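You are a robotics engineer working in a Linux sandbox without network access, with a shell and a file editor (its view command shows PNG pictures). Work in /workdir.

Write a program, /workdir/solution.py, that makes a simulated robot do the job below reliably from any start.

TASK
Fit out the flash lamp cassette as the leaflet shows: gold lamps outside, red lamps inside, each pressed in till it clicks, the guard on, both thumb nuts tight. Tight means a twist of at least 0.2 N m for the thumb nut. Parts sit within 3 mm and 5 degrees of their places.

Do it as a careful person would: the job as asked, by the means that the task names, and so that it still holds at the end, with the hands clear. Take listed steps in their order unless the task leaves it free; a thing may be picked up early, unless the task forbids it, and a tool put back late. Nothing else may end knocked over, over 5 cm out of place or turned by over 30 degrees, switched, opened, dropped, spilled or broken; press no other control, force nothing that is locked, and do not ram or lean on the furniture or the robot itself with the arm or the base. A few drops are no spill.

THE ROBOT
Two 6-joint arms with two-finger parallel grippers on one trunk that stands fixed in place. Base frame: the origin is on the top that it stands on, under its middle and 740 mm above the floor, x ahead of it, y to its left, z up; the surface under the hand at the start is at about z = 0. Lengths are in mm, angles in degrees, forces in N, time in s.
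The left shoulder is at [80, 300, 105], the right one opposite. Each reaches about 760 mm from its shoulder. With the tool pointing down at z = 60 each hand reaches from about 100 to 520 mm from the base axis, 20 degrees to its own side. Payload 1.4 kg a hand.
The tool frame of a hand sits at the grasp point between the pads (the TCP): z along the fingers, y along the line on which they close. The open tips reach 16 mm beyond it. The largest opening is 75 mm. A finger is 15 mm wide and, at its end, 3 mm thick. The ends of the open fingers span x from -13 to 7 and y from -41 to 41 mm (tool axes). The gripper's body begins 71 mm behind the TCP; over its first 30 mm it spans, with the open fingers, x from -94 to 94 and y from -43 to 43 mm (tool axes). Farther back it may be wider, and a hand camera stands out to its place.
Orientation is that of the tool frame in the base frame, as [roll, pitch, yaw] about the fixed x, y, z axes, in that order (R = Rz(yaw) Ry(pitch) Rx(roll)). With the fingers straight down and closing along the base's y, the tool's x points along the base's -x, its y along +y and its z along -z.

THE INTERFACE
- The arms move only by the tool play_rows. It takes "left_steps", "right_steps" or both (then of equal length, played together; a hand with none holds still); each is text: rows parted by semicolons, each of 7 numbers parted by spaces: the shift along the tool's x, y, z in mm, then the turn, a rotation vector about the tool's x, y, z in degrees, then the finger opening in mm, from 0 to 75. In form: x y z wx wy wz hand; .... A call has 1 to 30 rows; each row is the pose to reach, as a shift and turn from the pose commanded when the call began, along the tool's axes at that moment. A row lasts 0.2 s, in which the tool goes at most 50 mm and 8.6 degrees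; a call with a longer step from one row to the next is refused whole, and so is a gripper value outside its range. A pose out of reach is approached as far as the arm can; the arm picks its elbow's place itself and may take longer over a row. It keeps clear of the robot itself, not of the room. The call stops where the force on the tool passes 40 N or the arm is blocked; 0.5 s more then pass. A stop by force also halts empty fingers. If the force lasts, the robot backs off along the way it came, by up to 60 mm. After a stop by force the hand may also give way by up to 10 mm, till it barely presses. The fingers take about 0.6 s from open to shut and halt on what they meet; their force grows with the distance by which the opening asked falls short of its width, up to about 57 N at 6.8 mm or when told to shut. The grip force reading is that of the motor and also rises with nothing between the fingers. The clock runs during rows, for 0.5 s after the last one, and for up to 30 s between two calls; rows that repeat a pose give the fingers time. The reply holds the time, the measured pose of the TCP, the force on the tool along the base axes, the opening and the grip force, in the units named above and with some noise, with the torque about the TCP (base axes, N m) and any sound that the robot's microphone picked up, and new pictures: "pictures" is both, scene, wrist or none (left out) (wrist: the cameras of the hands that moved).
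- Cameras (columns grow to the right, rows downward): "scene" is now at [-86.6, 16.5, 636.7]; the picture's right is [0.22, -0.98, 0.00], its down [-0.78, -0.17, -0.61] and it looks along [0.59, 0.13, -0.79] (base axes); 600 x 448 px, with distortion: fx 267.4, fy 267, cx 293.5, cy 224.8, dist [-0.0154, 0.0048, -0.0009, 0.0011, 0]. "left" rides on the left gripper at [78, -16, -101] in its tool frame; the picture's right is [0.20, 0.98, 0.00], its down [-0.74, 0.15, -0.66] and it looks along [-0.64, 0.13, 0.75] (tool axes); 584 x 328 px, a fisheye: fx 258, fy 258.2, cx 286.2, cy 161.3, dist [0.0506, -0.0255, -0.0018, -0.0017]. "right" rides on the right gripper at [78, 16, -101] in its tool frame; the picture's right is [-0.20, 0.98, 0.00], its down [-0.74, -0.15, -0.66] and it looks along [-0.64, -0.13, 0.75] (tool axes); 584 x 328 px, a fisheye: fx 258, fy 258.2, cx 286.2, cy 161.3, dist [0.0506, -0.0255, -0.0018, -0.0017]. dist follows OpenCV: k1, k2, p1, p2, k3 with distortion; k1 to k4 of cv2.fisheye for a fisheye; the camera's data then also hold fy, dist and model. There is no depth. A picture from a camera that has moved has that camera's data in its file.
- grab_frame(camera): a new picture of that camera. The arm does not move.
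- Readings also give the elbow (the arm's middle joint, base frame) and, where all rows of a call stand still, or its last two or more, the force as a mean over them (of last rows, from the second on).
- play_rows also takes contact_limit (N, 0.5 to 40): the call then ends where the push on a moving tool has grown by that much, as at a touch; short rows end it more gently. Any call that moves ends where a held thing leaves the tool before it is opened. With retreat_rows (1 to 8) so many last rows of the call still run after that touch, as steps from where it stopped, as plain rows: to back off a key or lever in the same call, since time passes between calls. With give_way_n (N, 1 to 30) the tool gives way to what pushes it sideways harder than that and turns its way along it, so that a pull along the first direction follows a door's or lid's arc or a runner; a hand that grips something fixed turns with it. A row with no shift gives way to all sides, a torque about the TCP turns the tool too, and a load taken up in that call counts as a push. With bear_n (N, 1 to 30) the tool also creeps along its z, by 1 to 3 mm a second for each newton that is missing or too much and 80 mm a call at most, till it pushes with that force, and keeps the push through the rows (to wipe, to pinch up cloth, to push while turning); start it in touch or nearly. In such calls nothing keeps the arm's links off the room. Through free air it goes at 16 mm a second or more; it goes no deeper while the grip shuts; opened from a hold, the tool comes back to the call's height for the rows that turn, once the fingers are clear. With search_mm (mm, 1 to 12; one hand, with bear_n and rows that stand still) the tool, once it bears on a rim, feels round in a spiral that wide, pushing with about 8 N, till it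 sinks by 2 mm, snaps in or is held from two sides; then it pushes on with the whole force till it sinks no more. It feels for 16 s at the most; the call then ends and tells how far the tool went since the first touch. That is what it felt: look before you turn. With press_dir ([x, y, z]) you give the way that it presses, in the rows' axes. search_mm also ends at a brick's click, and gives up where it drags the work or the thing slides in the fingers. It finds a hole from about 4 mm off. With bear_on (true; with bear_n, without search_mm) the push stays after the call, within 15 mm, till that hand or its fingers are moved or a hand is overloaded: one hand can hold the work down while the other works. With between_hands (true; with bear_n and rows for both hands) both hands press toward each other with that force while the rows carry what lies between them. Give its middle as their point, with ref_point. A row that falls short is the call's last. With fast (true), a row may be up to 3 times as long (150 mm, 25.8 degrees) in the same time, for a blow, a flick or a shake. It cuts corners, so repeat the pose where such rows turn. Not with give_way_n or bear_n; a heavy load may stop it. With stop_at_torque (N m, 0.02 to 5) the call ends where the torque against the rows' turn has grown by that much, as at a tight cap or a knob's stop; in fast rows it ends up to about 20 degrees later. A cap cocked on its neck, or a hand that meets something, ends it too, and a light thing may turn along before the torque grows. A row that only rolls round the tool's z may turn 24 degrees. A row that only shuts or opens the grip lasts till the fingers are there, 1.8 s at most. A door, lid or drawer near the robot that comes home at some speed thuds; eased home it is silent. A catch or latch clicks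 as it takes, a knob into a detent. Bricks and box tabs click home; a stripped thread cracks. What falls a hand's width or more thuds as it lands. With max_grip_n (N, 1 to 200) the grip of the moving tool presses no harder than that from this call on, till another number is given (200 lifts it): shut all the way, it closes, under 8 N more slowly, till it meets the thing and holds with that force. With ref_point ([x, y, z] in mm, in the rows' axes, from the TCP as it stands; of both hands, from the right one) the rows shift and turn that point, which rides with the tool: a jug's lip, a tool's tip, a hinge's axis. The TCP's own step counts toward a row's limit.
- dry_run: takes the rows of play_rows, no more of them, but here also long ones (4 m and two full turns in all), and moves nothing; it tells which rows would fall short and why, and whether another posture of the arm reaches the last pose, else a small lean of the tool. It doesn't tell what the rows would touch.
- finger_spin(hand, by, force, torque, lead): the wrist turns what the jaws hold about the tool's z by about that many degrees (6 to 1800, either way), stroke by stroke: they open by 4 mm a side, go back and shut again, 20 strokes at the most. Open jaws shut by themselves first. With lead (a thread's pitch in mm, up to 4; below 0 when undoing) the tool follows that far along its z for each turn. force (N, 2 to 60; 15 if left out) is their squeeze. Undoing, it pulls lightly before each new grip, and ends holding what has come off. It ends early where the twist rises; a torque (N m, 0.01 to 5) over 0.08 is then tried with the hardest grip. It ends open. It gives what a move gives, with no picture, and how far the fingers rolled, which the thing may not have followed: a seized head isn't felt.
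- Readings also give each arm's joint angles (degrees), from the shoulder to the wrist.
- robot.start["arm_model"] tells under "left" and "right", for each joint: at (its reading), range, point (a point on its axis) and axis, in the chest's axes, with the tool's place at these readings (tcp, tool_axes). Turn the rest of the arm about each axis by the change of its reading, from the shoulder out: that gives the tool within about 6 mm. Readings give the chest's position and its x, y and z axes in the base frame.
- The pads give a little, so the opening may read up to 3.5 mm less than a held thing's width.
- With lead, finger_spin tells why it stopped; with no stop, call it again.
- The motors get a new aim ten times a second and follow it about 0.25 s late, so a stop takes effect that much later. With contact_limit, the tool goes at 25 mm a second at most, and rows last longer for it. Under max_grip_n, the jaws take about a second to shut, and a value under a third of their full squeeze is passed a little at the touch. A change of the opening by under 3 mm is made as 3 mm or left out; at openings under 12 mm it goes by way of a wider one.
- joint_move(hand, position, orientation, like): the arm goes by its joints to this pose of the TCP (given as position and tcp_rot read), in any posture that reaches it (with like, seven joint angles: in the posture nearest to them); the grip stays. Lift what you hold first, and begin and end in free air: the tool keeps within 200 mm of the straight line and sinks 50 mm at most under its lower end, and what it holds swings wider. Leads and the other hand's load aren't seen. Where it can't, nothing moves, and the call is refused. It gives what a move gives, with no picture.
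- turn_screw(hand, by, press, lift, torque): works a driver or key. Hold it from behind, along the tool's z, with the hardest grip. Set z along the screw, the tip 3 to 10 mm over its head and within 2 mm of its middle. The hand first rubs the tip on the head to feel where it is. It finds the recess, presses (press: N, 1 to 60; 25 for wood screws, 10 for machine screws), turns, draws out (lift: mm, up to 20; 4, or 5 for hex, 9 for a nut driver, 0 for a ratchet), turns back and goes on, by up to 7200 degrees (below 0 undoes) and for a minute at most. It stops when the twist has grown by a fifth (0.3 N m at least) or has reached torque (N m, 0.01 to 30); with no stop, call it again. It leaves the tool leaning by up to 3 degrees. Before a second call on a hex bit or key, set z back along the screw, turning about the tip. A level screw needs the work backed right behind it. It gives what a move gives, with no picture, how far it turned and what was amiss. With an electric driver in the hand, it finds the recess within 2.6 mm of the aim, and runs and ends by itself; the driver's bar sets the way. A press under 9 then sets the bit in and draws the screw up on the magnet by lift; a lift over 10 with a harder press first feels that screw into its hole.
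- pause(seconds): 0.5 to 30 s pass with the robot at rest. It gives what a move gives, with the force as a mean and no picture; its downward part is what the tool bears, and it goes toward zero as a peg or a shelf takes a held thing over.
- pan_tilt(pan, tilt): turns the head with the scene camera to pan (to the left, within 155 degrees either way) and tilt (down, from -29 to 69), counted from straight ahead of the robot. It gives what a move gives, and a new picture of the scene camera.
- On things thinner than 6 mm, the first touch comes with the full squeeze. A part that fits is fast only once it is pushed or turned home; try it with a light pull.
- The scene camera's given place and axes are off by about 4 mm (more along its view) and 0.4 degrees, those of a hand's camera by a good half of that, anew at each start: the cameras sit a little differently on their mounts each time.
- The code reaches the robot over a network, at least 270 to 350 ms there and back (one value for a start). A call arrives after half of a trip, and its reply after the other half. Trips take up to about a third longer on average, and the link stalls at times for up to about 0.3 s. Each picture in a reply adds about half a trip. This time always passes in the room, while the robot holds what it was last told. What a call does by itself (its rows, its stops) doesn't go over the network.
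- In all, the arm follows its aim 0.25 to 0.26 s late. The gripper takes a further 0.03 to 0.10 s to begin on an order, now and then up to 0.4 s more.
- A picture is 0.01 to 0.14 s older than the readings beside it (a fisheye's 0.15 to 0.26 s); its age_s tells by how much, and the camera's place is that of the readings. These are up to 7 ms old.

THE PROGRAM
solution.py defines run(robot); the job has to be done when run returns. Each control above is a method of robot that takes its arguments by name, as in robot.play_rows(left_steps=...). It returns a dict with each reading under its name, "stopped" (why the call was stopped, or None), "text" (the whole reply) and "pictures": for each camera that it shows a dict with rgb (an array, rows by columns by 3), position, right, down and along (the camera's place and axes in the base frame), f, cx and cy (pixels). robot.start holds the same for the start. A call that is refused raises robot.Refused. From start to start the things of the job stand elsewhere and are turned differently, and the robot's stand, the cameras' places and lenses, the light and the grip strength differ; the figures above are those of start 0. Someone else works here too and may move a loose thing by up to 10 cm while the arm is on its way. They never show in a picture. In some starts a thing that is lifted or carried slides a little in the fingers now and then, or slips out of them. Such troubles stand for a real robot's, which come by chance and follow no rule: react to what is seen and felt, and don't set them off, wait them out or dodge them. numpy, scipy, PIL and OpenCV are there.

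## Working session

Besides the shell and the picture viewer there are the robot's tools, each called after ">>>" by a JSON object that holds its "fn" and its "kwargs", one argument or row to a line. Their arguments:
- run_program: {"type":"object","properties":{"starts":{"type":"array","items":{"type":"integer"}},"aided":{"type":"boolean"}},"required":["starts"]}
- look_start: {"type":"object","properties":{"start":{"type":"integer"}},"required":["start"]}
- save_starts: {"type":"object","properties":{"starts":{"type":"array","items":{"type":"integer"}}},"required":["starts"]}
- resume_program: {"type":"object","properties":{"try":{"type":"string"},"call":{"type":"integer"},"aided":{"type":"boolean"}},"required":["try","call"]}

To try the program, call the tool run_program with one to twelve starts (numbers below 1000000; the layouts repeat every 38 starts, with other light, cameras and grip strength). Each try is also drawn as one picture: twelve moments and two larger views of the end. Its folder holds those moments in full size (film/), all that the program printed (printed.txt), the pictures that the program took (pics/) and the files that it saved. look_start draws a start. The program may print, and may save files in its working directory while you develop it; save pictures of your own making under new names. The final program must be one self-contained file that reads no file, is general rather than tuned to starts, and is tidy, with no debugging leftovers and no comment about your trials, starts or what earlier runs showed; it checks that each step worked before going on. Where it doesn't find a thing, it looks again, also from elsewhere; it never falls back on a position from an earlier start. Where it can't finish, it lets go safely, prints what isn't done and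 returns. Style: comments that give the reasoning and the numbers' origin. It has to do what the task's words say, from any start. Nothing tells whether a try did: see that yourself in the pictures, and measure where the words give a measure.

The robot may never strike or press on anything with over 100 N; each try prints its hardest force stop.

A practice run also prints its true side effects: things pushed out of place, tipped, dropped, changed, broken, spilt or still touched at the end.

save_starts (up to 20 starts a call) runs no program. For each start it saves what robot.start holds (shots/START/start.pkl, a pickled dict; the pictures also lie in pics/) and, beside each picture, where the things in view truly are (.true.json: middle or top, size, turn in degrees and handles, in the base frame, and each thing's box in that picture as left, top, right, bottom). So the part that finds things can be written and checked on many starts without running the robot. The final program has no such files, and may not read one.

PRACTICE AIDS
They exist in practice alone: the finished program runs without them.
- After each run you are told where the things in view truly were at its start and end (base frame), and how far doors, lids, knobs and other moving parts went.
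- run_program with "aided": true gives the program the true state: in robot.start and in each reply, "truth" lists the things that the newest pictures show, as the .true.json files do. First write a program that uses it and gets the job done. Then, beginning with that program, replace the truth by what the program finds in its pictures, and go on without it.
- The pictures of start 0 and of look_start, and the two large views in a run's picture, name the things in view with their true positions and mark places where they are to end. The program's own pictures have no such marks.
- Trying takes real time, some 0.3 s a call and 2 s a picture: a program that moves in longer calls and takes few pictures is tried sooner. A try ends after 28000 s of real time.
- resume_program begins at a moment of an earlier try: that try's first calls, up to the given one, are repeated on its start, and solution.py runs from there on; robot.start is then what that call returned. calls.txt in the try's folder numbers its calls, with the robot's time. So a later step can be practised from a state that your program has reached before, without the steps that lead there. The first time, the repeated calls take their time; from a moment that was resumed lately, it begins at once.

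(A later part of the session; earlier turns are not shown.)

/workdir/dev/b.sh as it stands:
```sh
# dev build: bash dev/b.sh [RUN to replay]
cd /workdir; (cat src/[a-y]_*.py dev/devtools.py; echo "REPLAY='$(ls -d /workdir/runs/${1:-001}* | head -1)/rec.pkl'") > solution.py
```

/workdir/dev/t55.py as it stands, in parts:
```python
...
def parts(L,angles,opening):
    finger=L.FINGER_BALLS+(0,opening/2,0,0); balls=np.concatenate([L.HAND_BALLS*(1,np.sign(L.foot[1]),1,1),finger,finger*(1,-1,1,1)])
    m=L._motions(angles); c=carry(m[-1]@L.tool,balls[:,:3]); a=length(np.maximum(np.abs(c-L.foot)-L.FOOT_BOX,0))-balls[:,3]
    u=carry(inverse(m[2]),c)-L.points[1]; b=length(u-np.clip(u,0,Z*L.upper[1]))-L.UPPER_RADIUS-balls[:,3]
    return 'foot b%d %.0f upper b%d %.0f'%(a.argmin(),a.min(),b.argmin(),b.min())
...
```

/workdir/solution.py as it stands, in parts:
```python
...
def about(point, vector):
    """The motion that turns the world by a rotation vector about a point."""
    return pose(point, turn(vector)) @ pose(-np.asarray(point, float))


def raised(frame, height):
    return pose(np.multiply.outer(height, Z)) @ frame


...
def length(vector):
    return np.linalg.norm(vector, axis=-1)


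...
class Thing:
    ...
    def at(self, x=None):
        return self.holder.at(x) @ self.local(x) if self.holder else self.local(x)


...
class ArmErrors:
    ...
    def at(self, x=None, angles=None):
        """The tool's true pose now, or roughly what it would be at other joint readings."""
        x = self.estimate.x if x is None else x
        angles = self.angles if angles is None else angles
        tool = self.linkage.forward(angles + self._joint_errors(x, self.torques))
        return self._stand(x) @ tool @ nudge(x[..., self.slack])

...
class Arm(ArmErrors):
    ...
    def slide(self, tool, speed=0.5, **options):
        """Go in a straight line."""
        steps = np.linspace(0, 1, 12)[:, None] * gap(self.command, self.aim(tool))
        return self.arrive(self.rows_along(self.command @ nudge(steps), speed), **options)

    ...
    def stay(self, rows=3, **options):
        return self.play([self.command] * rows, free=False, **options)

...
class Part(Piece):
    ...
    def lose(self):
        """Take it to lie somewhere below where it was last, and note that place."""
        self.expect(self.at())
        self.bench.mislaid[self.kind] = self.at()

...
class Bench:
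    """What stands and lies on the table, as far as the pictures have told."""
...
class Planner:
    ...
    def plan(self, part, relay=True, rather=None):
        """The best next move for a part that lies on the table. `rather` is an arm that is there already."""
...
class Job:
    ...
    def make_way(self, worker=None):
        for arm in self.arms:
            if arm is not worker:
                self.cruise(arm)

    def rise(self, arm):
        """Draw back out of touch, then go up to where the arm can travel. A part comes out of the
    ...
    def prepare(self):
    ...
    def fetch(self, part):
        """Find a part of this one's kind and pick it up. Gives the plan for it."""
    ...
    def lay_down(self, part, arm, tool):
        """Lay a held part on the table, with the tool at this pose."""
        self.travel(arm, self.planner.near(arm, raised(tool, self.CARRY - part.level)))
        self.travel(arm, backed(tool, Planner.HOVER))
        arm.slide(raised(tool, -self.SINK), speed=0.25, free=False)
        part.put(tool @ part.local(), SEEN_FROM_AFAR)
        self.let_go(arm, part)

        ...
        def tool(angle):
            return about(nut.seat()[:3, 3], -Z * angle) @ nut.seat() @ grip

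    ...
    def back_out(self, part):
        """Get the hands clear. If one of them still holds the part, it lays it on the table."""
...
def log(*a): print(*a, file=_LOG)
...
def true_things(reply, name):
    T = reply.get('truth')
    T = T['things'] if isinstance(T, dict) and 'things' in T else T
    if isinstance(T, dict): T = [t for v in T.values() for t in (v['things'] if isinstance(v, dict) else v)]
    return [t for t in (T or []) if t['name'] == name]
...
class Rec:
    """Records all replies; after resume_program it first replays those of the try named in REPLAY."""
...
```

```bash
cd /workdir; sed -n '912,940p' runs/036_start17/log.txt | cut -c1-200; cat dev/x10.py; ls runs/036_start17/k*.jpg | tail -20 | tr '\n' ' '
```

```text
DROPPED nut [14.1 15.7  0.  85. ] at [354.3 -36.9] [([334.0, -44.0, 42.0], -54.0, 178), ([134.0, -51.0, 53.0], -84.0, 0)] time 1383.4
  [1389.5] l 19 [212.  536.1 134. ] F [2.3 2.6 1.3] w 44.5 g 0 tw -0.01    
  [1393.4] r 15 [292.  -81.8 133.9] F [1.1 0.6 0.7] w 74.9 g 0 tw -0.02    
  pic 153 see cass 0.68/94 guar 0.92/238 |  guar in cass [ 0.  0. 50.] tilt 0 err [ 0.2  0.3 -0.3]
find nut 0.43 shape 0 -2
  pic 154 find nut 0.43/14 | nut [334 -44  42]/-54/178 err [ 20.3   7.1 -33. ]
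  pic 155 find  | nut [334 -44  42]/-54/178 err [ 20.3   7.1 -33. ]
  [1397.8] r 15 [ 237.4 -544.6  131.7] F [ 1.  -1.5  0.5] w 74.9 g 0 tw -0.02    
stock: cassette 0.77 [267. -43.] leaflet 1.00 [604. 122.]
   
  [1402.7] l 10 [-24.1 568.1 126. ] F [-0.   1.7  0.7] w 44.5 g 0 tw 0.03    
stock: cassette 0.79 [261. -40.] leaflet 1.00 [604. 122.]
   
  [1407.9] l 10 [210.5 534.7 132.7] F [-0.6 -0.3 -0.2] w 44.5 g 0 tw 0.01    
  [1410.8] r 10 [ -11.7 -592.6  128.2] F [ 0.   1.1 -0.7] w 74.9 g 0 tw -0.01    
stock: cassette 0.81 [267. -49.] leaflet 1.00 [604. 122.]
   
  [1416.6] r 11 [ 162.4 -369.9  147.8] F [ 0.2 -0.8  1.4] w 74.9 g 0 tw 0.02    
spot [ 130. -405.   10.]
  pic 156 sweep  | 
  [1419.3] r  8 [ 233.  -541.3  132.3] F [-1.1  2.9 -1.8] w 74.9 g 0 tw -0.05    
  [1421.6] l  7 [153.2 385.8 129.8] F [-1.2  1.3  0.6] w 74.9 g 0 tw 0.00    
spot [130. 475.  10.]
  pic 157 sweep  | 
  [1424.1] l  7 [205.8 532.1 142.8] F [-0.  -1.7 -0.5] w 74.9 g 0 tw 0.05    
spot [240. 585.  10.]
  pic 158 sweep  | 
TROUBLE no thumb nut was found within reach
  [1429.0] r 15 [289.5 -81.8 130.6] F [-0.8 -0.7 -1.2] w 74.9 g 0 tw 0.01    


_run = run
def run(robot):
    robot = Rec(robot)
    job = Job(robot); job.prepare()
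    def topple(part, rests):
        cls, old = part.__class__, part.rests
        part.__class__ = type('T', (cls,), {'upright': False}); part.rests = {**old, **rests}
        plan = job.fetch(part); job.rise(plan.arm); job.lay_down(part, plan.arm, plan.target @ plan.grip)
        part.__class__, part.rests = cls, old
        plan.arm.stay(look=True); log('TOPPLED', part.kind, [(u['centre'], u['tilt']) for u in true_things(plan.arm.reply, NAMES[part.kind])])
    def lamp(part, side):
        back, pitch, lean = grid((30, 42, 54), (0, 10, 20), (24, 30)).T
        grips = grip_poses(tube_axis() - np.outer(back, X), 0, pitch, -side * lean, 11, 9)
        topple(part, {part.shape: Rest(part.turns, grips, 0 * back, raised(about(tube_axis(), 70 * side * X) @ grips, 0))})
    def nut(part, angle):
        pitch = np.arange(-38., 39, 4); grips = grip_poses(np.tile(12.5 * Z, (len(pitch), 1)), 0, pitch, 0, 25.6, 0)
        topple(part, {part.shape: Rest(part.turns, grips, 0 * pitch, raised(about(12.5 * Z, angle * Y) @ grips, 1.5))})
    def head(part):
        part.fallen = True
        topple(part, {s: r._replace(releases=raised(np.array([about(13.4 * Z, turn(Z * 60 * ((i - 1) % 6)) @ Y * 76) @ g for g in r.grips]), -4)) for i, (s, r) in enumerate(part.rests.items()) if 7 <= i < 13})
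    odd = int(robot.start['head pan, tilt'][0] * 10) % 2
    try:
        lamp(job.parts[0], 1); lamp(job.parts[3], -1)
        nut(job.parts[6], 76 if odd else 48)
        if odd: head(job.parts[6])
    except Trouble as t: log('TOPPLING FAILED', t); job.back_out(job.parts[0])
    for part in job.parts: part.fallen = False
    for part in job.parts:
        job.fit(part); log('DONE', part.name)
    job.make_way()
runs/036_start17/k145.jpg runs/036_start17/k146.jpg runs/036_start17/k147.jpg runs/036_start17/k148.jpg runs/036_start17/k149.jpg runs/036_start17/k150.jpg runs/036_start17/k151.jpg runs/036_start17/k152.jpg runs/036_start17/k153.jpg runs/036_start17/k154.jpg runs/036_start17/k155.jpg runs/036_start17/k156.jpg runs/036_start17/k157.jpg runs/036_start17/k158.jpg runs/036_start17/k159.jpg runs/036_start17/k160.jpg runs/036_start17/k161.jpg runs/036_start17/k162.jpg runs/036_start17/k163.jpg runs/036_start17/k164.jpg 
```

View /workdir/runs/036_start17/k154.jpg

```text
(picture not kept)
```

```bash
cd /workdir; cat > dev/x12.py <<'E'


def run(robot):
    robot = Rec(robot)
    job = Job(robot); job.prepare(); rng = np.random.default_rng(int(robot.start['right_position'][2] * 10))
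    part = job.parts[6]
    def near(arm): return min([(u['centre'], u['yaw'], u['tilt']) for u in true_things(arm.reply, 'thumb nut')] or [([0, 0, 0],)], key=lambda u: length(np.array(u[0]) - arm.at()[:3, 3]))
    job.bench.unseen_spots = lambda f=Bench.unseen_spots: f(job.bench)[:2]
    for cycle in range(7):
        fails = 0
        for k in range(8):
            try:
                job.back_out(part); plan = None; plan = job.fetch(part); arm = plan.arm; log('GRIPPED', near(arm), 'w', arm.width); job.rise(arm)
                if plan.home: break
                job.lay_down(part, arm, plan.target @ plan.grip)
            except job.mishaps as t:
                log('TROUBLE', t); fails += 1
                if fails > 1: break
        if not (plan and plan.home and plan.arm.load): log('GAVE UP'); break
        arm.stay(look=True); log('READY', k, near(arm))
        if cycle == 6: break
        z = rng.uniform(15, 80); tool = arm.at()
        arm.slide(job.planner.near(arm, about(tool[:3, 3], np.r_[rng.normal(0, 6, 2), 0]) @ raised(tool, z - part.at()[2, 3])))
        arm.load = None; part.lose(); arm.stay(opening=part.opening); arm.stay(look=True); arm.stay(look=True)
        log('DROPPED from %d' % z, part.at()[:2, 3], near(arm))
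    job.back_out(part); job.make_way()
E
bash dev/b.sh 022 && cat dev/x12.py >> solution.py
```

```text
(no output)
```

>>> {"fn": "run_program", "kwargs": {
  "starts": [2,9,21,27],
  "aided": true
}}

```text
start 2: the program ran to its end; ended at 688 s after 254 calls; force stops 1, the hardest at 40 N; side effects: none; picture: runs/037_start2/film.png
truly, at the start (base frame, mm): lamp cassette middle [421.0, 67.0, 27.0], turned -90.0 degrees; lamp guard middle [300.0, 484.0, 10.0], turned -74.0 degrees; quartz lamp middle [337.0, -203.0, 9.0], turned -89.0 degrees; quartz lamp middle [189.0, -125.0, 9.0], turned 91.0 degrees; quartz lamp middle [391.0, -221.0, 9.0], turned -87.0 degrees; quartz lamp middle [558.0, -302.0, 9.0], turned 112.0 degrees; quartz lamp middle [472.0, -220.0, 9.0], turned 94.0 degrees; thumb nut middle [253.0, 172.0, 9.0], turned 168.0 degrees; thumb nut middle [307.0, 264.0, 9.0], turned -12.0 degrees; leaflet middle [703.0, 189.0, 133.0], turned -92.0 degrees; terminal block middle [718.0, -450.0, 12.0], turned 91.0 degrees; parts bin middle [719.0, -460.0, 38.0], turned -86.0 degrees
truly, at the end (base frame, mm): lamp cassette middle [421.0, 67.0, 27.0], turned -90.0 degrees; lamp guard middle [300.0, 484.0, 10.0], turned -74.0 degrees; quartz lamp middle [337.0, -203.0, 9.0], turned -89.0 degrees; quartz lamp middle [189.0, -125.0, 9.0], turned 91.0 degrees; quartz lamp middle [391.0, -221.0, 9.0], turned -87.0 degrees; quartz lamp middle [558.0, -302.0, 9.0], turned 112.0 degrees; quartz lamp middle [472.0, -220.0, 9.0], turned 94.0 degrees; thumb nut middle [302.0, 175.0, 9.0], turned 11.0 degrees; thumb nut middle [303.0, 125.0, 14.0], turned -175.0 degrees

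start 9: the program ran to its end; ended at 727 s after 277 calls; force stops 0; side effects: none; picture: runs/037_start9/film.png
truly, at the start (base frame, mm): lamp cassette middle [324.0, 226.0, 27.0], turned 79.0 degrees; lamp guard middle [389.0, 593.0, 10.0], turned -87.0 degrees; quartz lamp middle [122.0, -4.0, 9.0], turned -69.0 degrees; quartz lamp middle [70.0, -168.0, 9.0], turned 163.0 degrees; quartz lamp middle [278.0, -183.0, 9.0], turned -75.0 degrees; quartz lamp middle [552.0, -226.0, 9.0], turned -99.0 degrees; quartz lamp middle [351.0, -98.0, 9.0], turned -95.0 degrees; thumb nut middle [91.0, 142.0, 9.0], turned 78.0 degrees; thumb nut middle [137.0, 453.0, 9.0], turned 61.0 degrees; terminal block middle [616.0, -408.0, 12.0], turned 98.0 degrees; leaflet middle [644.0, 160.0, 133.0], turned -87.0 degrees; terminal block middle [668.0, -400.0, 12.0], turned 91.0 degrees; parts bin middle [669.0, -410.0, 38.0], turned -86.0 degrees; terminal block middle [720.0, -416.0, 12.0], turned 97.0 degrees
truly, at the end (base frame, mm): lamp cassette middle [324.0, 226.0, 27.0], turned 79.0 degrees; lamp guard middle [389.0, 593.0, 10.0], turned -87.0 degrees; quartz lamp middle [123.0, -8.0, 9.0], turned -69.0 degrees; quartz lamp middle [70.0, -168.0, 9.0], turned 163.0 degrees; quartz lamp middle [278.0, -183.0, 9.0], turned -75.0 degrees; quartz lamp middle [552.0, -226.0, 9.0], turned -99.0 degrees; quartz lamp middle [332.0, -97.0, 9.0], turned -98.0 degrees; thumb nut middle [288.0, 5.0, 9.0], turned 94.0 degrees; terminal block middle [616.0, -408.0, 12.0], turned 98.0 degrees; terminal block middle [616.0, 709.0, 12.0], turned 95.0 degrees

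start 21: the program ran to its end; ended at 1218 s after 443 calls; force stops 0; side effects: none; picture: runs/037_start21/film.png
truly, at the start (base frame, mm): lamp cassette middle [428.0, 131.0, 27.0], turned -112.0 degrees; lamp guard middle [432.0, 511.0, 10.0], turned 71.0 degrees; quartz lamp middle [93.0, -46.0, 9.0], turned -86.0 degrees; quartz lamp middle [316.0, -303.0, 9.0], turned 140.0 degrees; quartz lamp middle [297.0, -117.0, 9.0], turned 162.0 degrees; quartz lamp middle [531.0, -287.0, 9.0], turned -107.0 degrees; quartz lamp middle [451.0, -167.0, 9.0], turned 81.0 degrees; thumb nut middle [177.0, 202.0, 9.0], turned 50.0 degrees; parts bin middle [719.0, -460.0, 38.0], turned -86.0 degrees; leaflet middle [726.0, 49.0, 133.0], turned -92.0 degrees
truly, at the end (base frame, mm): lamp cassette middle [428.0, 131.0, 27.0], turned -112.0 degrees; lamp guard middle [432.0, 511.0, 10.0], turned 71.0 degrees; quartz lamp middle [93.0, -46.0, 9.0], turned -86.0 degrees; quartz lamp middle [316.0, -303.0, 9.0], turned 140.0 degrees; quartz lamp middle [289.0, -117.0, 9.0], turned 162.0 degrees; quartz lamp middle [531.0, -287.0, 9.0], turned -107.0 degrees; quartz lamp middle [451.0, -167.0, 9.0], turned 81.0 degrees; thumb nut middle [340.0, -58.0, 9.0], turned -75.0 degrees

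start 27: the program ran to its end; ended at 727 s after 270 calls; force stops 0; side effects: none; picture: runs/037_start27/film.png
truly, at the start (base frame, mm): lamp cassette middle [393.0, 142.0, 27.0], turned -5.0 degrees; lamp guard middle [280.0, 613.0, 10.0], turned -149.0 degrees; quartz lamp middle [122.0, 14.0, 9.0], turned -86.0 degrees; quartz lamp middle [345.0, -209.0, 9.0], turned 71.0 degrees; quartz lamp middle [635.0, -151.0, 9.0], turned 72.0 degrees; quartz lamp middle [515.0, -100.0, 9.0], turned -92.0 degrees; quartz lamp middle [448.0, -143.0, 9.0], turned -97.0 degrees; thumb nut middle [309.0, 390.0, 9.0], turned 171.0 degrees; thumb nut middle [141.0, 231.0, 9.0], turned 77.0 degrees; leaflet middle [662.0, 272.0, 133.0], turned -90.0 degrees; terminal block middle [666.0, -358.0, 12.0], turned 98.0 degrees; terminal block middle [718.0, -350.0, 12.0], turned 91.0 degrees; parts bin middle [719.0, -360.0, 38.0], turned -86.0 degrees; terminal block middle [770.0, -366.0, 12.0], turned 97.0 degrees
truly, at the end (base frame, mm):
```

```bash
cd /workdir; for s in 2 9 21 27; do echo "== $s"; grep -n "GRIPPED\|READY\|TROUBLE\|DROPPED\|GAVE\|NO PLAN\|stopped" runs/037_start$s/log.txt | sed 's/np.float64//g' | cut -c1-110; done
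```

```text
== 2
52:GRIPPED ([252.0, 172.0, 9.0], 169.0, 0) w 25.9
56:READY 0 ([252.0, 165.0, 85.0], 169.0, 4)
61:DROPPED from 20 [256.7 157.5] ([256.0, 164.0, 11.0], 177.0, 45)
97:GRIPPED ([258.0, 164.0, 12.0], 178.0, 47) w 25.9
120:GRIPPED ([265.0, 134.0, 9.0], 156.0, 0) w 25.2
124:READY 1 ([260.0, 123.0, 83.0], 156.0, 3)
129:DROPPED from 53 [261.  122.4] ([272.0, 190.0, 9.0], -165.0, 180)
152:GRIPPED ([271.0, 190.0, 9.0], -164.0, 180) w 25.2
176:GRIPPED ([253.0, 81.0, 13.0], -93.0, 90) w 25.5
212:GRIPPED ([307.0, 264.0, 9.0], -12.0, 0) w 25.9
216:READY 2 ([295.0, 262.0, 84.0], -12.0, 1)
221:DROPPED from 24 [297.1 254.2] ([0, 0, 0],)
239:GRIPPED ([303.0, 211.0, 18.0], 48.0, 180) w 25.5
264:GRIPPED ([267.0, 56.0, 13.0], 69.0, 90) w 25.5
288:GRIPPED ([264.0, 138.0, 9.0], 80.0, 180) w 25.5
312:GRIPPED ([253.0, 114.0, 14.0], -92.0, 90) w 25.5
335:GRIPPED ([251.0, 61.0, 9.0], -138.0, 0) w 25.9
339:READY 4 ([248.0, 60.0, 82.0], -138.0, 1)
344:DROPPED from 57 [248.2  69.1] ([246.0, 145.0, 9.0], -27.0, 0)
365:GRIPPED ([246.0, 145.0, 9.0], -27.0, 0) w 25.5
369:READY 0 ([246.0, 142.0, 83.0], -27.0, 3)
374:DROPPED from 72 [247.3 147.1] ([303.0, 125.0, 14.0], -175.0, 90)
405:  [ 633.5] l  3 [285.2 200.5  32.7] F [-3.9  9.  22.1] w 35.1 g 0 tw -0.13  stopped in row 1 (left hand): 
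406:TROUBLE the left arm was stopped in row 1 (left hand): the force on the tool passed its limit at 40 N (the
439:TROUBLE no thumb nut was found within reach
440:GAVE UP
== 9
51:GRIPPED ([91.0, 144.0, 9.0], 78.0, 0) w 25.8
55:READY 0 ([91.0, 147.0, 85.0], 78.0, 0)
60:DROPPED from 67 [ 81.8 143.1] ([92.0, 146.0, 9.0], 78.0, 0)
77:GRIPPED ([92.0, 146.0, 9.0], 78.0, 0) w 25.8
81:READY 0 ([92.0, 149.0, 83.0], 79.0, 0)
86:DROPPED from 24 [ 86.6 136.5] ([0, 0, 0],)
134:TROUBLE no thumb nut was found within reach
166:GRIPPED ([114.0, 93.0, 9.0], -46.0, 180) w 25.6
170:READY 1 ([114.0, 94.0, 83.0], -46.0, 180)
175:DROPPED from 17 [103.2  94.4] ([107.0, 104.0, 16.0], -64.0, 132)
195:GRIPPED ([111.0, 104.0, 9.0], -57.0, 180) w 25.8
219:GRIPPED ([145.0, 88.0, 13.0], -110.0, 90) w 25.6
242:GRIPPED ([143.0, 85.0, 9.0], -116.0, 0) w 25.6
246:READY 2 ([143.0, 84.0, 83.0], -116.0, 0)
251:DROPPED from 66 [134.   85.6] ([178.0, 167.0, 9.0], 89.0, 180)
272:GRIPPED ([179.0, 166.0, 9.0], 88.0, 180) w 25.2
296:GRIPPED ([146.0, 144.0, 9.0], 14.0, 0) w 25.8
300:READY 1 ([147.0, 143.0, 84.0], 14.0, 0)
305:DROPPED from 67 [135.8 140.7] ([124.0, 176.0, 14.0], 38.0, 90)
333:GRIPPED ([126.0, 177.0, 13.0], 38.0, 90) w 25.6
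357:GRIPPED ([157.0, 90.0, 13.0], 67.0, 90) w 25.4
380:GRIPPED ([305.0, 37.0, 9.0], -106.0, 0) w 26.0
384:READY 2 ([303.0, 39.0, 83.0], -106.0, 1)
389:DROPPED from 23 [297.6  22.3] ([288.0, 6.0, 14.0], 5.0, 90)
439:GRIPPED ([292.0, 12.0, 13.0], -3.0, 90) w 25.8
463:GRIPPED ([281.0, 6.0, 9.0], 84.0, 0) w 25.8
467:READY 1 ([279.0, 7.0, 81.0], 84.0, 0)
== 21
51:GRIPPED ([177.0, 203.0, 9.0], 50.0, 0) w 26.0
55:READY 0 ([173.0, 205.0, 82.0], 51.0, 1)
60:DROPPED from 18 [166.6 194.9] ([176.0, 184.0, 13.0], -9.0, 84)
79:GRIPPED ([174.0, 183.0, 13.0], -15.0, 90) w 25.2
139:GRIPPED ([176.0, 154.0, 11.0], 123.0, 46) w 25.8
162:GRIPPED ([177.0, 147.0, 9.0], -77.0, 0) w 25.8
166:READY 2 ([173.0, 148.0, 83.0], -77.0, 0)
171:DROPPED from 77 [172.5 142.9] ([267.0, 149.0, 9.0], -29.0, 0)
194:GRIPPED ([267.0, 148.0, 9.0], -29.0, 0) w 26.0
198:READY 0 ([263.0, 151.0, 85.0], -29.0, 1)
203:DROPPED from 79 [259.5 150. ] ([208.0, 239.0, 14.0], 38.0, 90)
219:GRIPPED ([208.0, 239.0, 13.0], 38.0, 90) w 25.5
242:GRIPPED ([225.0, 180.0, 13.0], -11.0, 90) w 25.8
266:GRIPPED ([227.0, 191.0, 9.0], 167.0, 0) w 26.0
270:READY 2 ([225.0, 194.0, 83.0], 167.0, 0)
275:DROPPED from 28 [230.1 181.9] ([0, 0, 0],)
296:GRIPPED ([281.0, 163.0, 9.0], -52.0, 180) w 25.8
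320:GRIPPED ([238.0, 107.0, 13.0], 87.0, 90) w 25.5
343:GRIPPED ([252.0, 127.0, 13.0], -30.0, 90) w 25.2
366:GRIPPED ([239.0, 118.0, 9.0], 42.0, 0) w 25.2
370:READY 3 ([236.0, 121.0, 84.0], 42.0, 0)
375:DROPPED from 53 [232.4 115.3] ([201.0, 54.0, 9.0], -96.0, 180)
395:GRIPPED ([202.0, 53.0, 9.0], -97.0, 180) w 25.0
425:GRIPPED ([218.0, 67.0, 13.0], -121.0, 90) w 25.2
448:GRIPPED ([194.0, 79.0, 9.0], -35.0, 0) w 25.8
452:READY 2 ([193.0, 81.0, 82.0], -35.0, 0)
457:DROPPED from 34 [188.2  70.7] ([0, 0, 0],)
477:GRIPPED ([163.0, 12.0, 9.0], -10.0, 180) w 25.8
501:GRIPPED ([254.0, -9.0, 13.0], -89.0, 90) w 25.5
537:TROUBLE no thumb nut was found within reach
570:GRIPPED ([284.0, -10.0, 13.0], -161.0, 90) w 25.2
593:GRIPPED ([365.0, -79.0, 14.0], 68.0, 90) w 25.2
631:GRIPPED ([378.0, -52.0, 13.0], 19.0, 90) w 25.5
654:GRIPPED ([350.0, -63.0, 9.0], -88.0, 0) w 25.5
658:READY 6 ([348.0, -62.0, 82.0], -88.0, 3)
== 27
51:GRIPPED ([309.0, 390.0, 9.0], 172.0, 0) w 25.5
55:READY 0 ([299.0, 392.0, 84.0], 171.0, 0)
60:DROPPED from 51 [296.9 392.2] ([0, 0, 0],)
80:GRIPPED ([252.0, 360.0, 9.0], 84.0, 180) w 25.5
103:GRIPPED ([140.0, 233.0, 9.0], 78.0, 0) w 25.5
126:GRIPPED ([201.0, 180.0, 9.0], -30.0, 0) w 25.7
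130:READY 2 ([190.0, 181.0, 83.0], -30.0, 0)
135:DROPPED from 62 [190.8 181.9] ([0, 0, 0],)
155:GRIPPED ([228.0, 246.0, 9.0], -29.0, 180) w 25.2
188:GRIPPED ([213.0, 247.0, 13.0], 9.0, 90) w 25.5
212:GRIPPED ([199.0, 117.0, 9.0], 44.0, 0) w 26.0
216:READY 2 ([189.0, 115.0, 83.0], 45.0, 0)
221:DROPPED from 68 [190.6 113.7] ([0, 0, 0],)
243:GRIPPED ([0, 0, 0],) w 25.2
272:GRIPPED ([0, 0, 0],) w 25.2
276:READY 1 ([0, 0, 0],)
281:DROPPED from 55 [302.1 320. ] ([0, 0, 0],)
301:GRIPPED ([0, 0, 0],) w 25.2
334:GRIPPED ([0, 0, 0],) w 25.5
357:GRIPPED ([0, 0, 0],) w 25.7
361:READY 2 ([0, 0, 0],)
366:DROPPED from 23 [417.  315.1] ([0, 0, 0],)
386:GRIPPED ([0, 0, 0],) w 25.5
416:TROUBLE no thumb nut was found within reach
438:TROUBLE no thumb nut was found within reach
439:GAVE UP
```

```bash
cd /workdir; sed -n '374,425p' runs/037_start2/log.txt | cut -c1-170; echo; sed -n '135,166p' runs/037_start9/log.txt | cut -c1-170; echo;  sed -n '366,420p' runs/037_start27/log.txt | cut -c1-170
```

```text
DROPPED from 72 [247.3 147.1] ([303.0, 125.0, 14.0], -175.0, 90)
  [ 608.5] r  5 [256.3  66.3 129.7] F [-0.1  1.9  0.4] w 75.1 g 0 tw 0.01    
  pic 056 see cass 0.93/180 | cass [421  67  27]/-90/0 err [-2.1  4.6  0.2]
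find nut 0.58 shape 0 5
find nut 0.67 shape 0 7
find nut 0.00 shape 0 -27
find nut 0.34 shape 0 -9
find nut 0.47 shape 0 -1
find nut 0.86 shape 0 16
find nut 0.00 shape 0 -27
find nut 0.40 shape 0 -4
  pic 057 find nut 0.83/23 | nut [298 194   9]/-27/180 err [-4.3  0.6 -4.9]
  askew [293.5 194.   -4.8]
  [ 610.7] r  3 [256.8  65.2 130.2] F [-1.  -0.8 -1.1] w 44.0 g 0 tw 0.01    
PLAN nut left RELAY cost 2.7 TOPPLED [ 0.2 -0.1 -1. ] [ 0.2  0.  -1. ] [293.5 194. ] -> [240. 160.]
  [ 617.6] r 24 [ 239.6 -550.5  132.4] F [ 1.  -1.1  0.7] w 44.0 g 0 tw 0.06    
  [ 620.9] l 12 [227.8 207.4 134.9] F [1.1 0.3 0.2] w 74.7 g 0 tw -0.00    
  pic 058 see cass 0.89/253 | cass [421  67  27]/-90/0 err [-2.1  4.5  0.2]
find nut 0.45 shape 0 -2
find nut 0.90 shape 0 23
find nut 0.00 shape 0 -15
find nut 0.54 shape 0 2
find nut 0.47 shape 0 -1
find nut 0.56 shape 0 3
  pic 059 find nut 0.83/29 | nut [298 194   9]/-27/180 err [-9.6  2.3  3.1]
  askew [289.3 192.7   3.9]
  [ 623.0] l  3 [227.7 207.5 135.1] F [0.8 0.3 0.5] w 43.7 g 0 tw -0.01    
PLAN nut left RELAY cost 2.1 TOPPLED [ 0.1 -0.4 -0.9] [ 0.  0. -1.] [289.3 192.7] -> [240. 160.]
  [ 628.4] l 14 [279.4 208.5  40.2] F [-1.  -0.1 -0.6] w 43.7 g 0 tw -0.03    
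  pic 060 see nut 0.62/48 | nut [298 194   9]/-27/180 err [-9.9  3.7  0.9]
  [ 632.5] l 15 [281.  205.8  24.9] F [-4.9  8.3 22.1] w 43.7 g 0 tw 0.03    
  [ 633.5] l  3 [285.2 200.5  32.7] F [-3.9  9.  22.1] w 35.1 g 0 tw -0.13  stopped in row 1 (left hand): the force on the tool passed its limit at 40 N (the readings  
TROUBLE the left arm was stopped in row 1 (left hand): the force on the tool passed its limit at 40 N (the readings are from after the stop); the commanded pose is now th
  [ 635.2] l  3 [282.  203.6  27. ] F [-0.3  0.2  2.4] w 44.0 g 0 tw -0.00    
  [ 637.0] l  5 [271.5 218.7  38.6] F [ 0.2 -0.5 -2.2] w 44.4 g 0 tw 0.00    
  [ 638.9] l  5 [270.2 219.8  98.3] F [ 0.1  0.2 -1.7] w 44.4 g 0 tw 0.02    
  [ 642.1] l 12 [228.5 528.9 134.2] F [-1.6 -2.6 -1.9] w 44.4 g 0 tw -0.01    
  [ 647.7] r 24 [259.9  61.8 130.5] F [-1.9 -3.4 -1.4] w 75.1 g 0 tw -0.03    
  pic 061 see cass 0.90/181 | cass [421  67  27]/-90/0 err [-2.1  4.4  0.2]
find nut 0.00 shape 0 -27
find nut 0.69 shape 0 11
find nut 0.65 shape 0 5
find nut 0.21 shape 0 -11
  pic 062 find nut 0.21/19 | nut [303 125  14]/-175/90 err [-55.7  22.1  -5. ]
  pic 063 find  | nut [303 125  14]/-175/90 err [-55.7  22.1  -5. ]
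  [ 653.8] r 24 [ 240.2 -548.9  133.6] F [ 1.3 -1.4  0.4] w 75.1 g 0 tw 0.05    
stock: cassette 0.81 [429.  68.] leaflet 1.00 [612. 194.]
   gold 0.99 348,-209 gold 0.89 486,-227 guard 0.81 312,490 guard 0.61 336,499 red 1.00 195,-128 red 0.90 402,-230 red 0.80 570,-311
  [ 659.3] l 10 [ -4.6 566.4 127.2] F [-0.1  1.3  0.1] w 44.4 g 0 tw 0.08    
stock: cassette 0.84 [429.  65.] leaflet 1.00 [612. 194.]
   gold 0.70 345,-206 gold 0.46 480,-221 guard 0.80 312,493 guard 0.63 336,499 nut 0.81 390,514 red 1.00 198,-131 red 0.56 399,-221
  [ 667.7] l 17 [314.4 514.6  90.6] F [-0.6  0.2  0.2] w 75.1 g 0 tw 0.02    

  [ 181.7] r  8 [ 219.6 -541.2  127.4] F [-1.2  1.4 -1.7] w 75.0 g 0 tw -0.05    
  [ 186.2] l 18 [ 32.6 132.  152.2] F [ 1.  -1.8  1.9] w 74.8 g 0 tw -0.02    
  pic 027 see cass 0.92/143 | 
find nut 0.45 shape 0 -2
find nut 0.45 shape 0 -2
find nut 0.65 shape 0 7
  pic 028 find nut 0.65/23 | 
find nut 0.69 shape 0 10
  pic 029 find nut 0.73/26 | 
  [ 188.9] l  3 [ 32.2 132.3 151.9] F [0.7 0.2 0.1] w 43.8 g 0 tw -0.01    
PLAN nut left home cost 0.4 {'_pitch': 10.0} [100.3  89.1] -> [289.2  99.8] 190.0
  [ 196.1] l 28 [106.2  95.9  39.3] F [ 0.3  0.2 -0.3] w 43.8 g 0 tw -0.02    
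  pic 030 see nut 0.08/50 | 
  [ 198.2] l  5 [109.3  99.6  61.7] F [-0.8 -0.2 -1.7] w 43.8 g 0 tw 0.02    
  [ 199.9] l  4 [110.2  99.7  92.9] F [ 0.1  0.2 -1.4] w 43.8 g 0 tw -0.01    
  [ 201.7] l  5 [150.3 147.1 132.5] F [ 0.7 -0.5  0.8] w 74.8 g 0 tw 0.03    
  pic 031 see cass 0.97/39 | 
find nut 0.68 shape 0 8
find nut 0.57 shape 0 4
find nut 0.50 shape 0 0
  pic 032 find nut 0.50/24 | 
find nut 0.64 shape 0 8
  pic 033 find nut 0.68/28 | 
  [ 204.3] l  3 [150.3 146.8 132.4] F [ 1.  -0.1  0.3] w 43.8 g 0 tw -0.02    
PLAN nut left home cost 0.4 {'_pitch': 0.0} [106.6  92.5] -> [289.   99.9] 190.0
  [ 208.8] l 14 [109.5  95.7  42.6] F [-0.5  0.3  0.4] w 43.8 g 0 tw 0.01    
  pic 034 see nut 0.57/49 | 
  [ 212.7] l 14 [109.4  93.4  17.4] F [-1.3  0.   5.8] w 43.6 g 0 tw 0.01    
  [ 214.4] l  3 [110.   93.   17.3] F [-0.6  0.2  4.1] w 25.6 g 53 tw 0.03    
  tips at 0.8
  pic 035 see nut 0.03/30 | nut [114  93   9]/-46/180 err [-7.9 -2.8 -0. ]
GRIPPED ([114.0, 93.0, 9.0], -46.0, 180) w 25.6

DROPPED from 23 [417.  315.1] ([0, 0, 0],)
  [ 602.8] l  3 [415.1 313.4  46.6] F [-0.1 -0.1 -0.1] w 43.7 g 0 tw -0.03    
  [ 604.6] l  5 [410.6 312.3  69.3] F [-0.7  0.4 -1.9] w 43.7 g 0 tw 0.02    
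  [ 606.4] l  4 [410.8 312.2  93. ] F [-0.3  0.7 -1.1] w 43.7 g 0 tw 0.01    
  [ 608.3] l  5 [332.1 328.5 128.2] F [2.  0.  1.5] w 74.6 g 0 tw 0.04    
  pic 058 see cass 0.90/164 | 
find nut 0.72 shape 0 13
find nut 0.33 shape 0 -8
find nut 0.80 shape 0 18
  pic 059 find nut 0.83/30 | 
find nut 0.90 shape 13 34
  pic 060 find nut 0.90/42 | 
  [ 611.1] l  3 [331.7 329.2 128.3] F [ 1.6 -0.2  0.8] w 43.7 g 0 tw -0.02    
PLAN nut left RELAY cost 3.2 TOPPLED [ 0.6 -0.  -0.8] [ 0.4 -0.5 -0.8] [371.8 332.7] -> [383.4 335.9]
  [ 620.0] l 14 [346.6 332.4  37.6] F [ 0.8  0.  -0.8] w 43.7 g 0 tw -0.01    
  pic 061 see nut 0.98/48 | 
  [ 623.9] l 14 [363.3 331.6  17.3] F [-1.6  0.1  2.5] w 43.7 g 0 tw 0.05    
  [ 625.6] l  3 [364.  332.2  17.3] F [-1.6 -0.5  1.9] w 25.5 g 56 tw 0.01    
  tips at -0.3
  pic 062 see nut 0.87/39 | 
GRIPPED ([0, 0, 0],) w 25.5
  [ 627.7] l  5 [346.9 330.8  36. ] F [ 0.3 -1.1 -1.7] w 25.5 g 57 tw 0.01    
  [ 629.8] l  5 [347.3 330.   91.7] F [-0.5 -0.4 -1.8] w 25.5 g 56 tw 0.00    
  [ 634.9] l 21 [373.9 348.2 112. ] F [-0.6 -0.8 -0.6] w 25.5 g 56 tw -0.04    
  [ 636.7] l  5 [364.9 359.5  47. ] F [ 0.3 -0.7  1.2] w 25.5 g 56 tw 0.04    
  [ 638.9] l  6 [374.4 349.4  25. ] F [-1.4  1.   2.6] w 25.5 g 56 tw 0.00    
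  [ 640.6] l  3 [373.9 348.9  24.1] F [-0.6  0.2  1.3] w 43.4 g 0 tw -0.01    
  [ 642.5] l  5 [362.4 360.1  42.6] F [-0.4 -1.4 -1.5] w 43.4 g 0 tw 0.02    
  [ 644.5] l  5 [361.9 358.   90.8] F [-0.6 -1.  -1.8] w 43.4 g 0 tw 0.02    
  [ 648.3] l 15 [223.8 551.  133.9] F [-0.4 -0.9 -2.1] w 43.4 g 0 tw 0.03    
stock: cassette 0.79 [387. 143.] leaflet 0.82 [576. 286.]
   gold 0.98 123,13 gold 0.81 447,-143 red 0.81 345,-212 red 0.80 516,-101 red 0.74 633,-149
  [ 654.0] l 10 [-31.2 592.8 134.8] F [ 0.2 -1.8 -0.7] w 43.4 g 0 tw 0.01    
stock: cassette 0.82 [387. 140.] leaflet 0.82 [576. 286.]
   gold 0.97 123,13 gold 0.85 450,-149 nut 0.83 219,52 red 0.88 348,-215 red 0.81 519,-104 red 0.77 636,-152
  [ 662.4] l 21 [148.4  82.1  89.1] F [ 1.1 -2.   1. ] w 74.6 g 0 tw -0.06    
  pic 063 find  | 
  [ 666.7] l 16 [223.7 551.3 132.7] F [-0.8 -1.1 -0.8] w 74.6 g 0 tw 0.01    
  [ 669.6] r 10 [ -22.5 -596.5  133.7] F [ 0.   1.  -0.7] w 44.5 g 0 tw 0.04    
stock: cassette 0.82 [387. 146.] leaflet 0.83 [576. 282.]
   gold 0.99 123,19 gold 0.80 447,-140 guard 0.42 282,622 red 0.78 345,-209 red 0.77 513,-98 red 0.70 636,-146
  [ 676.0] r  8 [ 128.1 -451.1  142.9] F [-0.  -1.4  1.2] w 74.9 g 0 tw -0.01    
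spot [ 130. -515.   10.]
  pic 064 sweep  | 
  [ 678.5] r  7 [ 225.6 -547.4  132.5] F [-1.5  2.4 -1.7] w 74.9 g 0 tw 0.01    
  [ 680.2] l  4 [208.2 531.  141.1] F [2.1 1.9 0.9] w 74.6 g 0 tw -0.03    
spot [240. 585.  10.]
  pic 065 sweep  | 
  [ 684.5] l 11 [152.9 687.6  89.8] F [-0.3 -3.9 -1.3] w 74.6 g 0 tw 0.03    
  pic 066 find  | 
TROUBLE no thumb nut was found within reach
  [ 687.6] l 10 [221.7 551.9 134.4] F [1.  2.8 1.6] w 74.6 g 0 tw -0.02    
stock: cassette 0.80 [387. 143.] leaflet 0.83 [576. 282.]
   gold 0.98 123,13 gold 0.81 447,-143 red 0.82 345,-212 red 0.78 516,-101 red 0.73 633,-149
  [ 693.8] l 10 [-31.2 591.8 131.8] F [ 0.1 -1.8 -1.2] w 74.6 g 0 tw -0.02    
```

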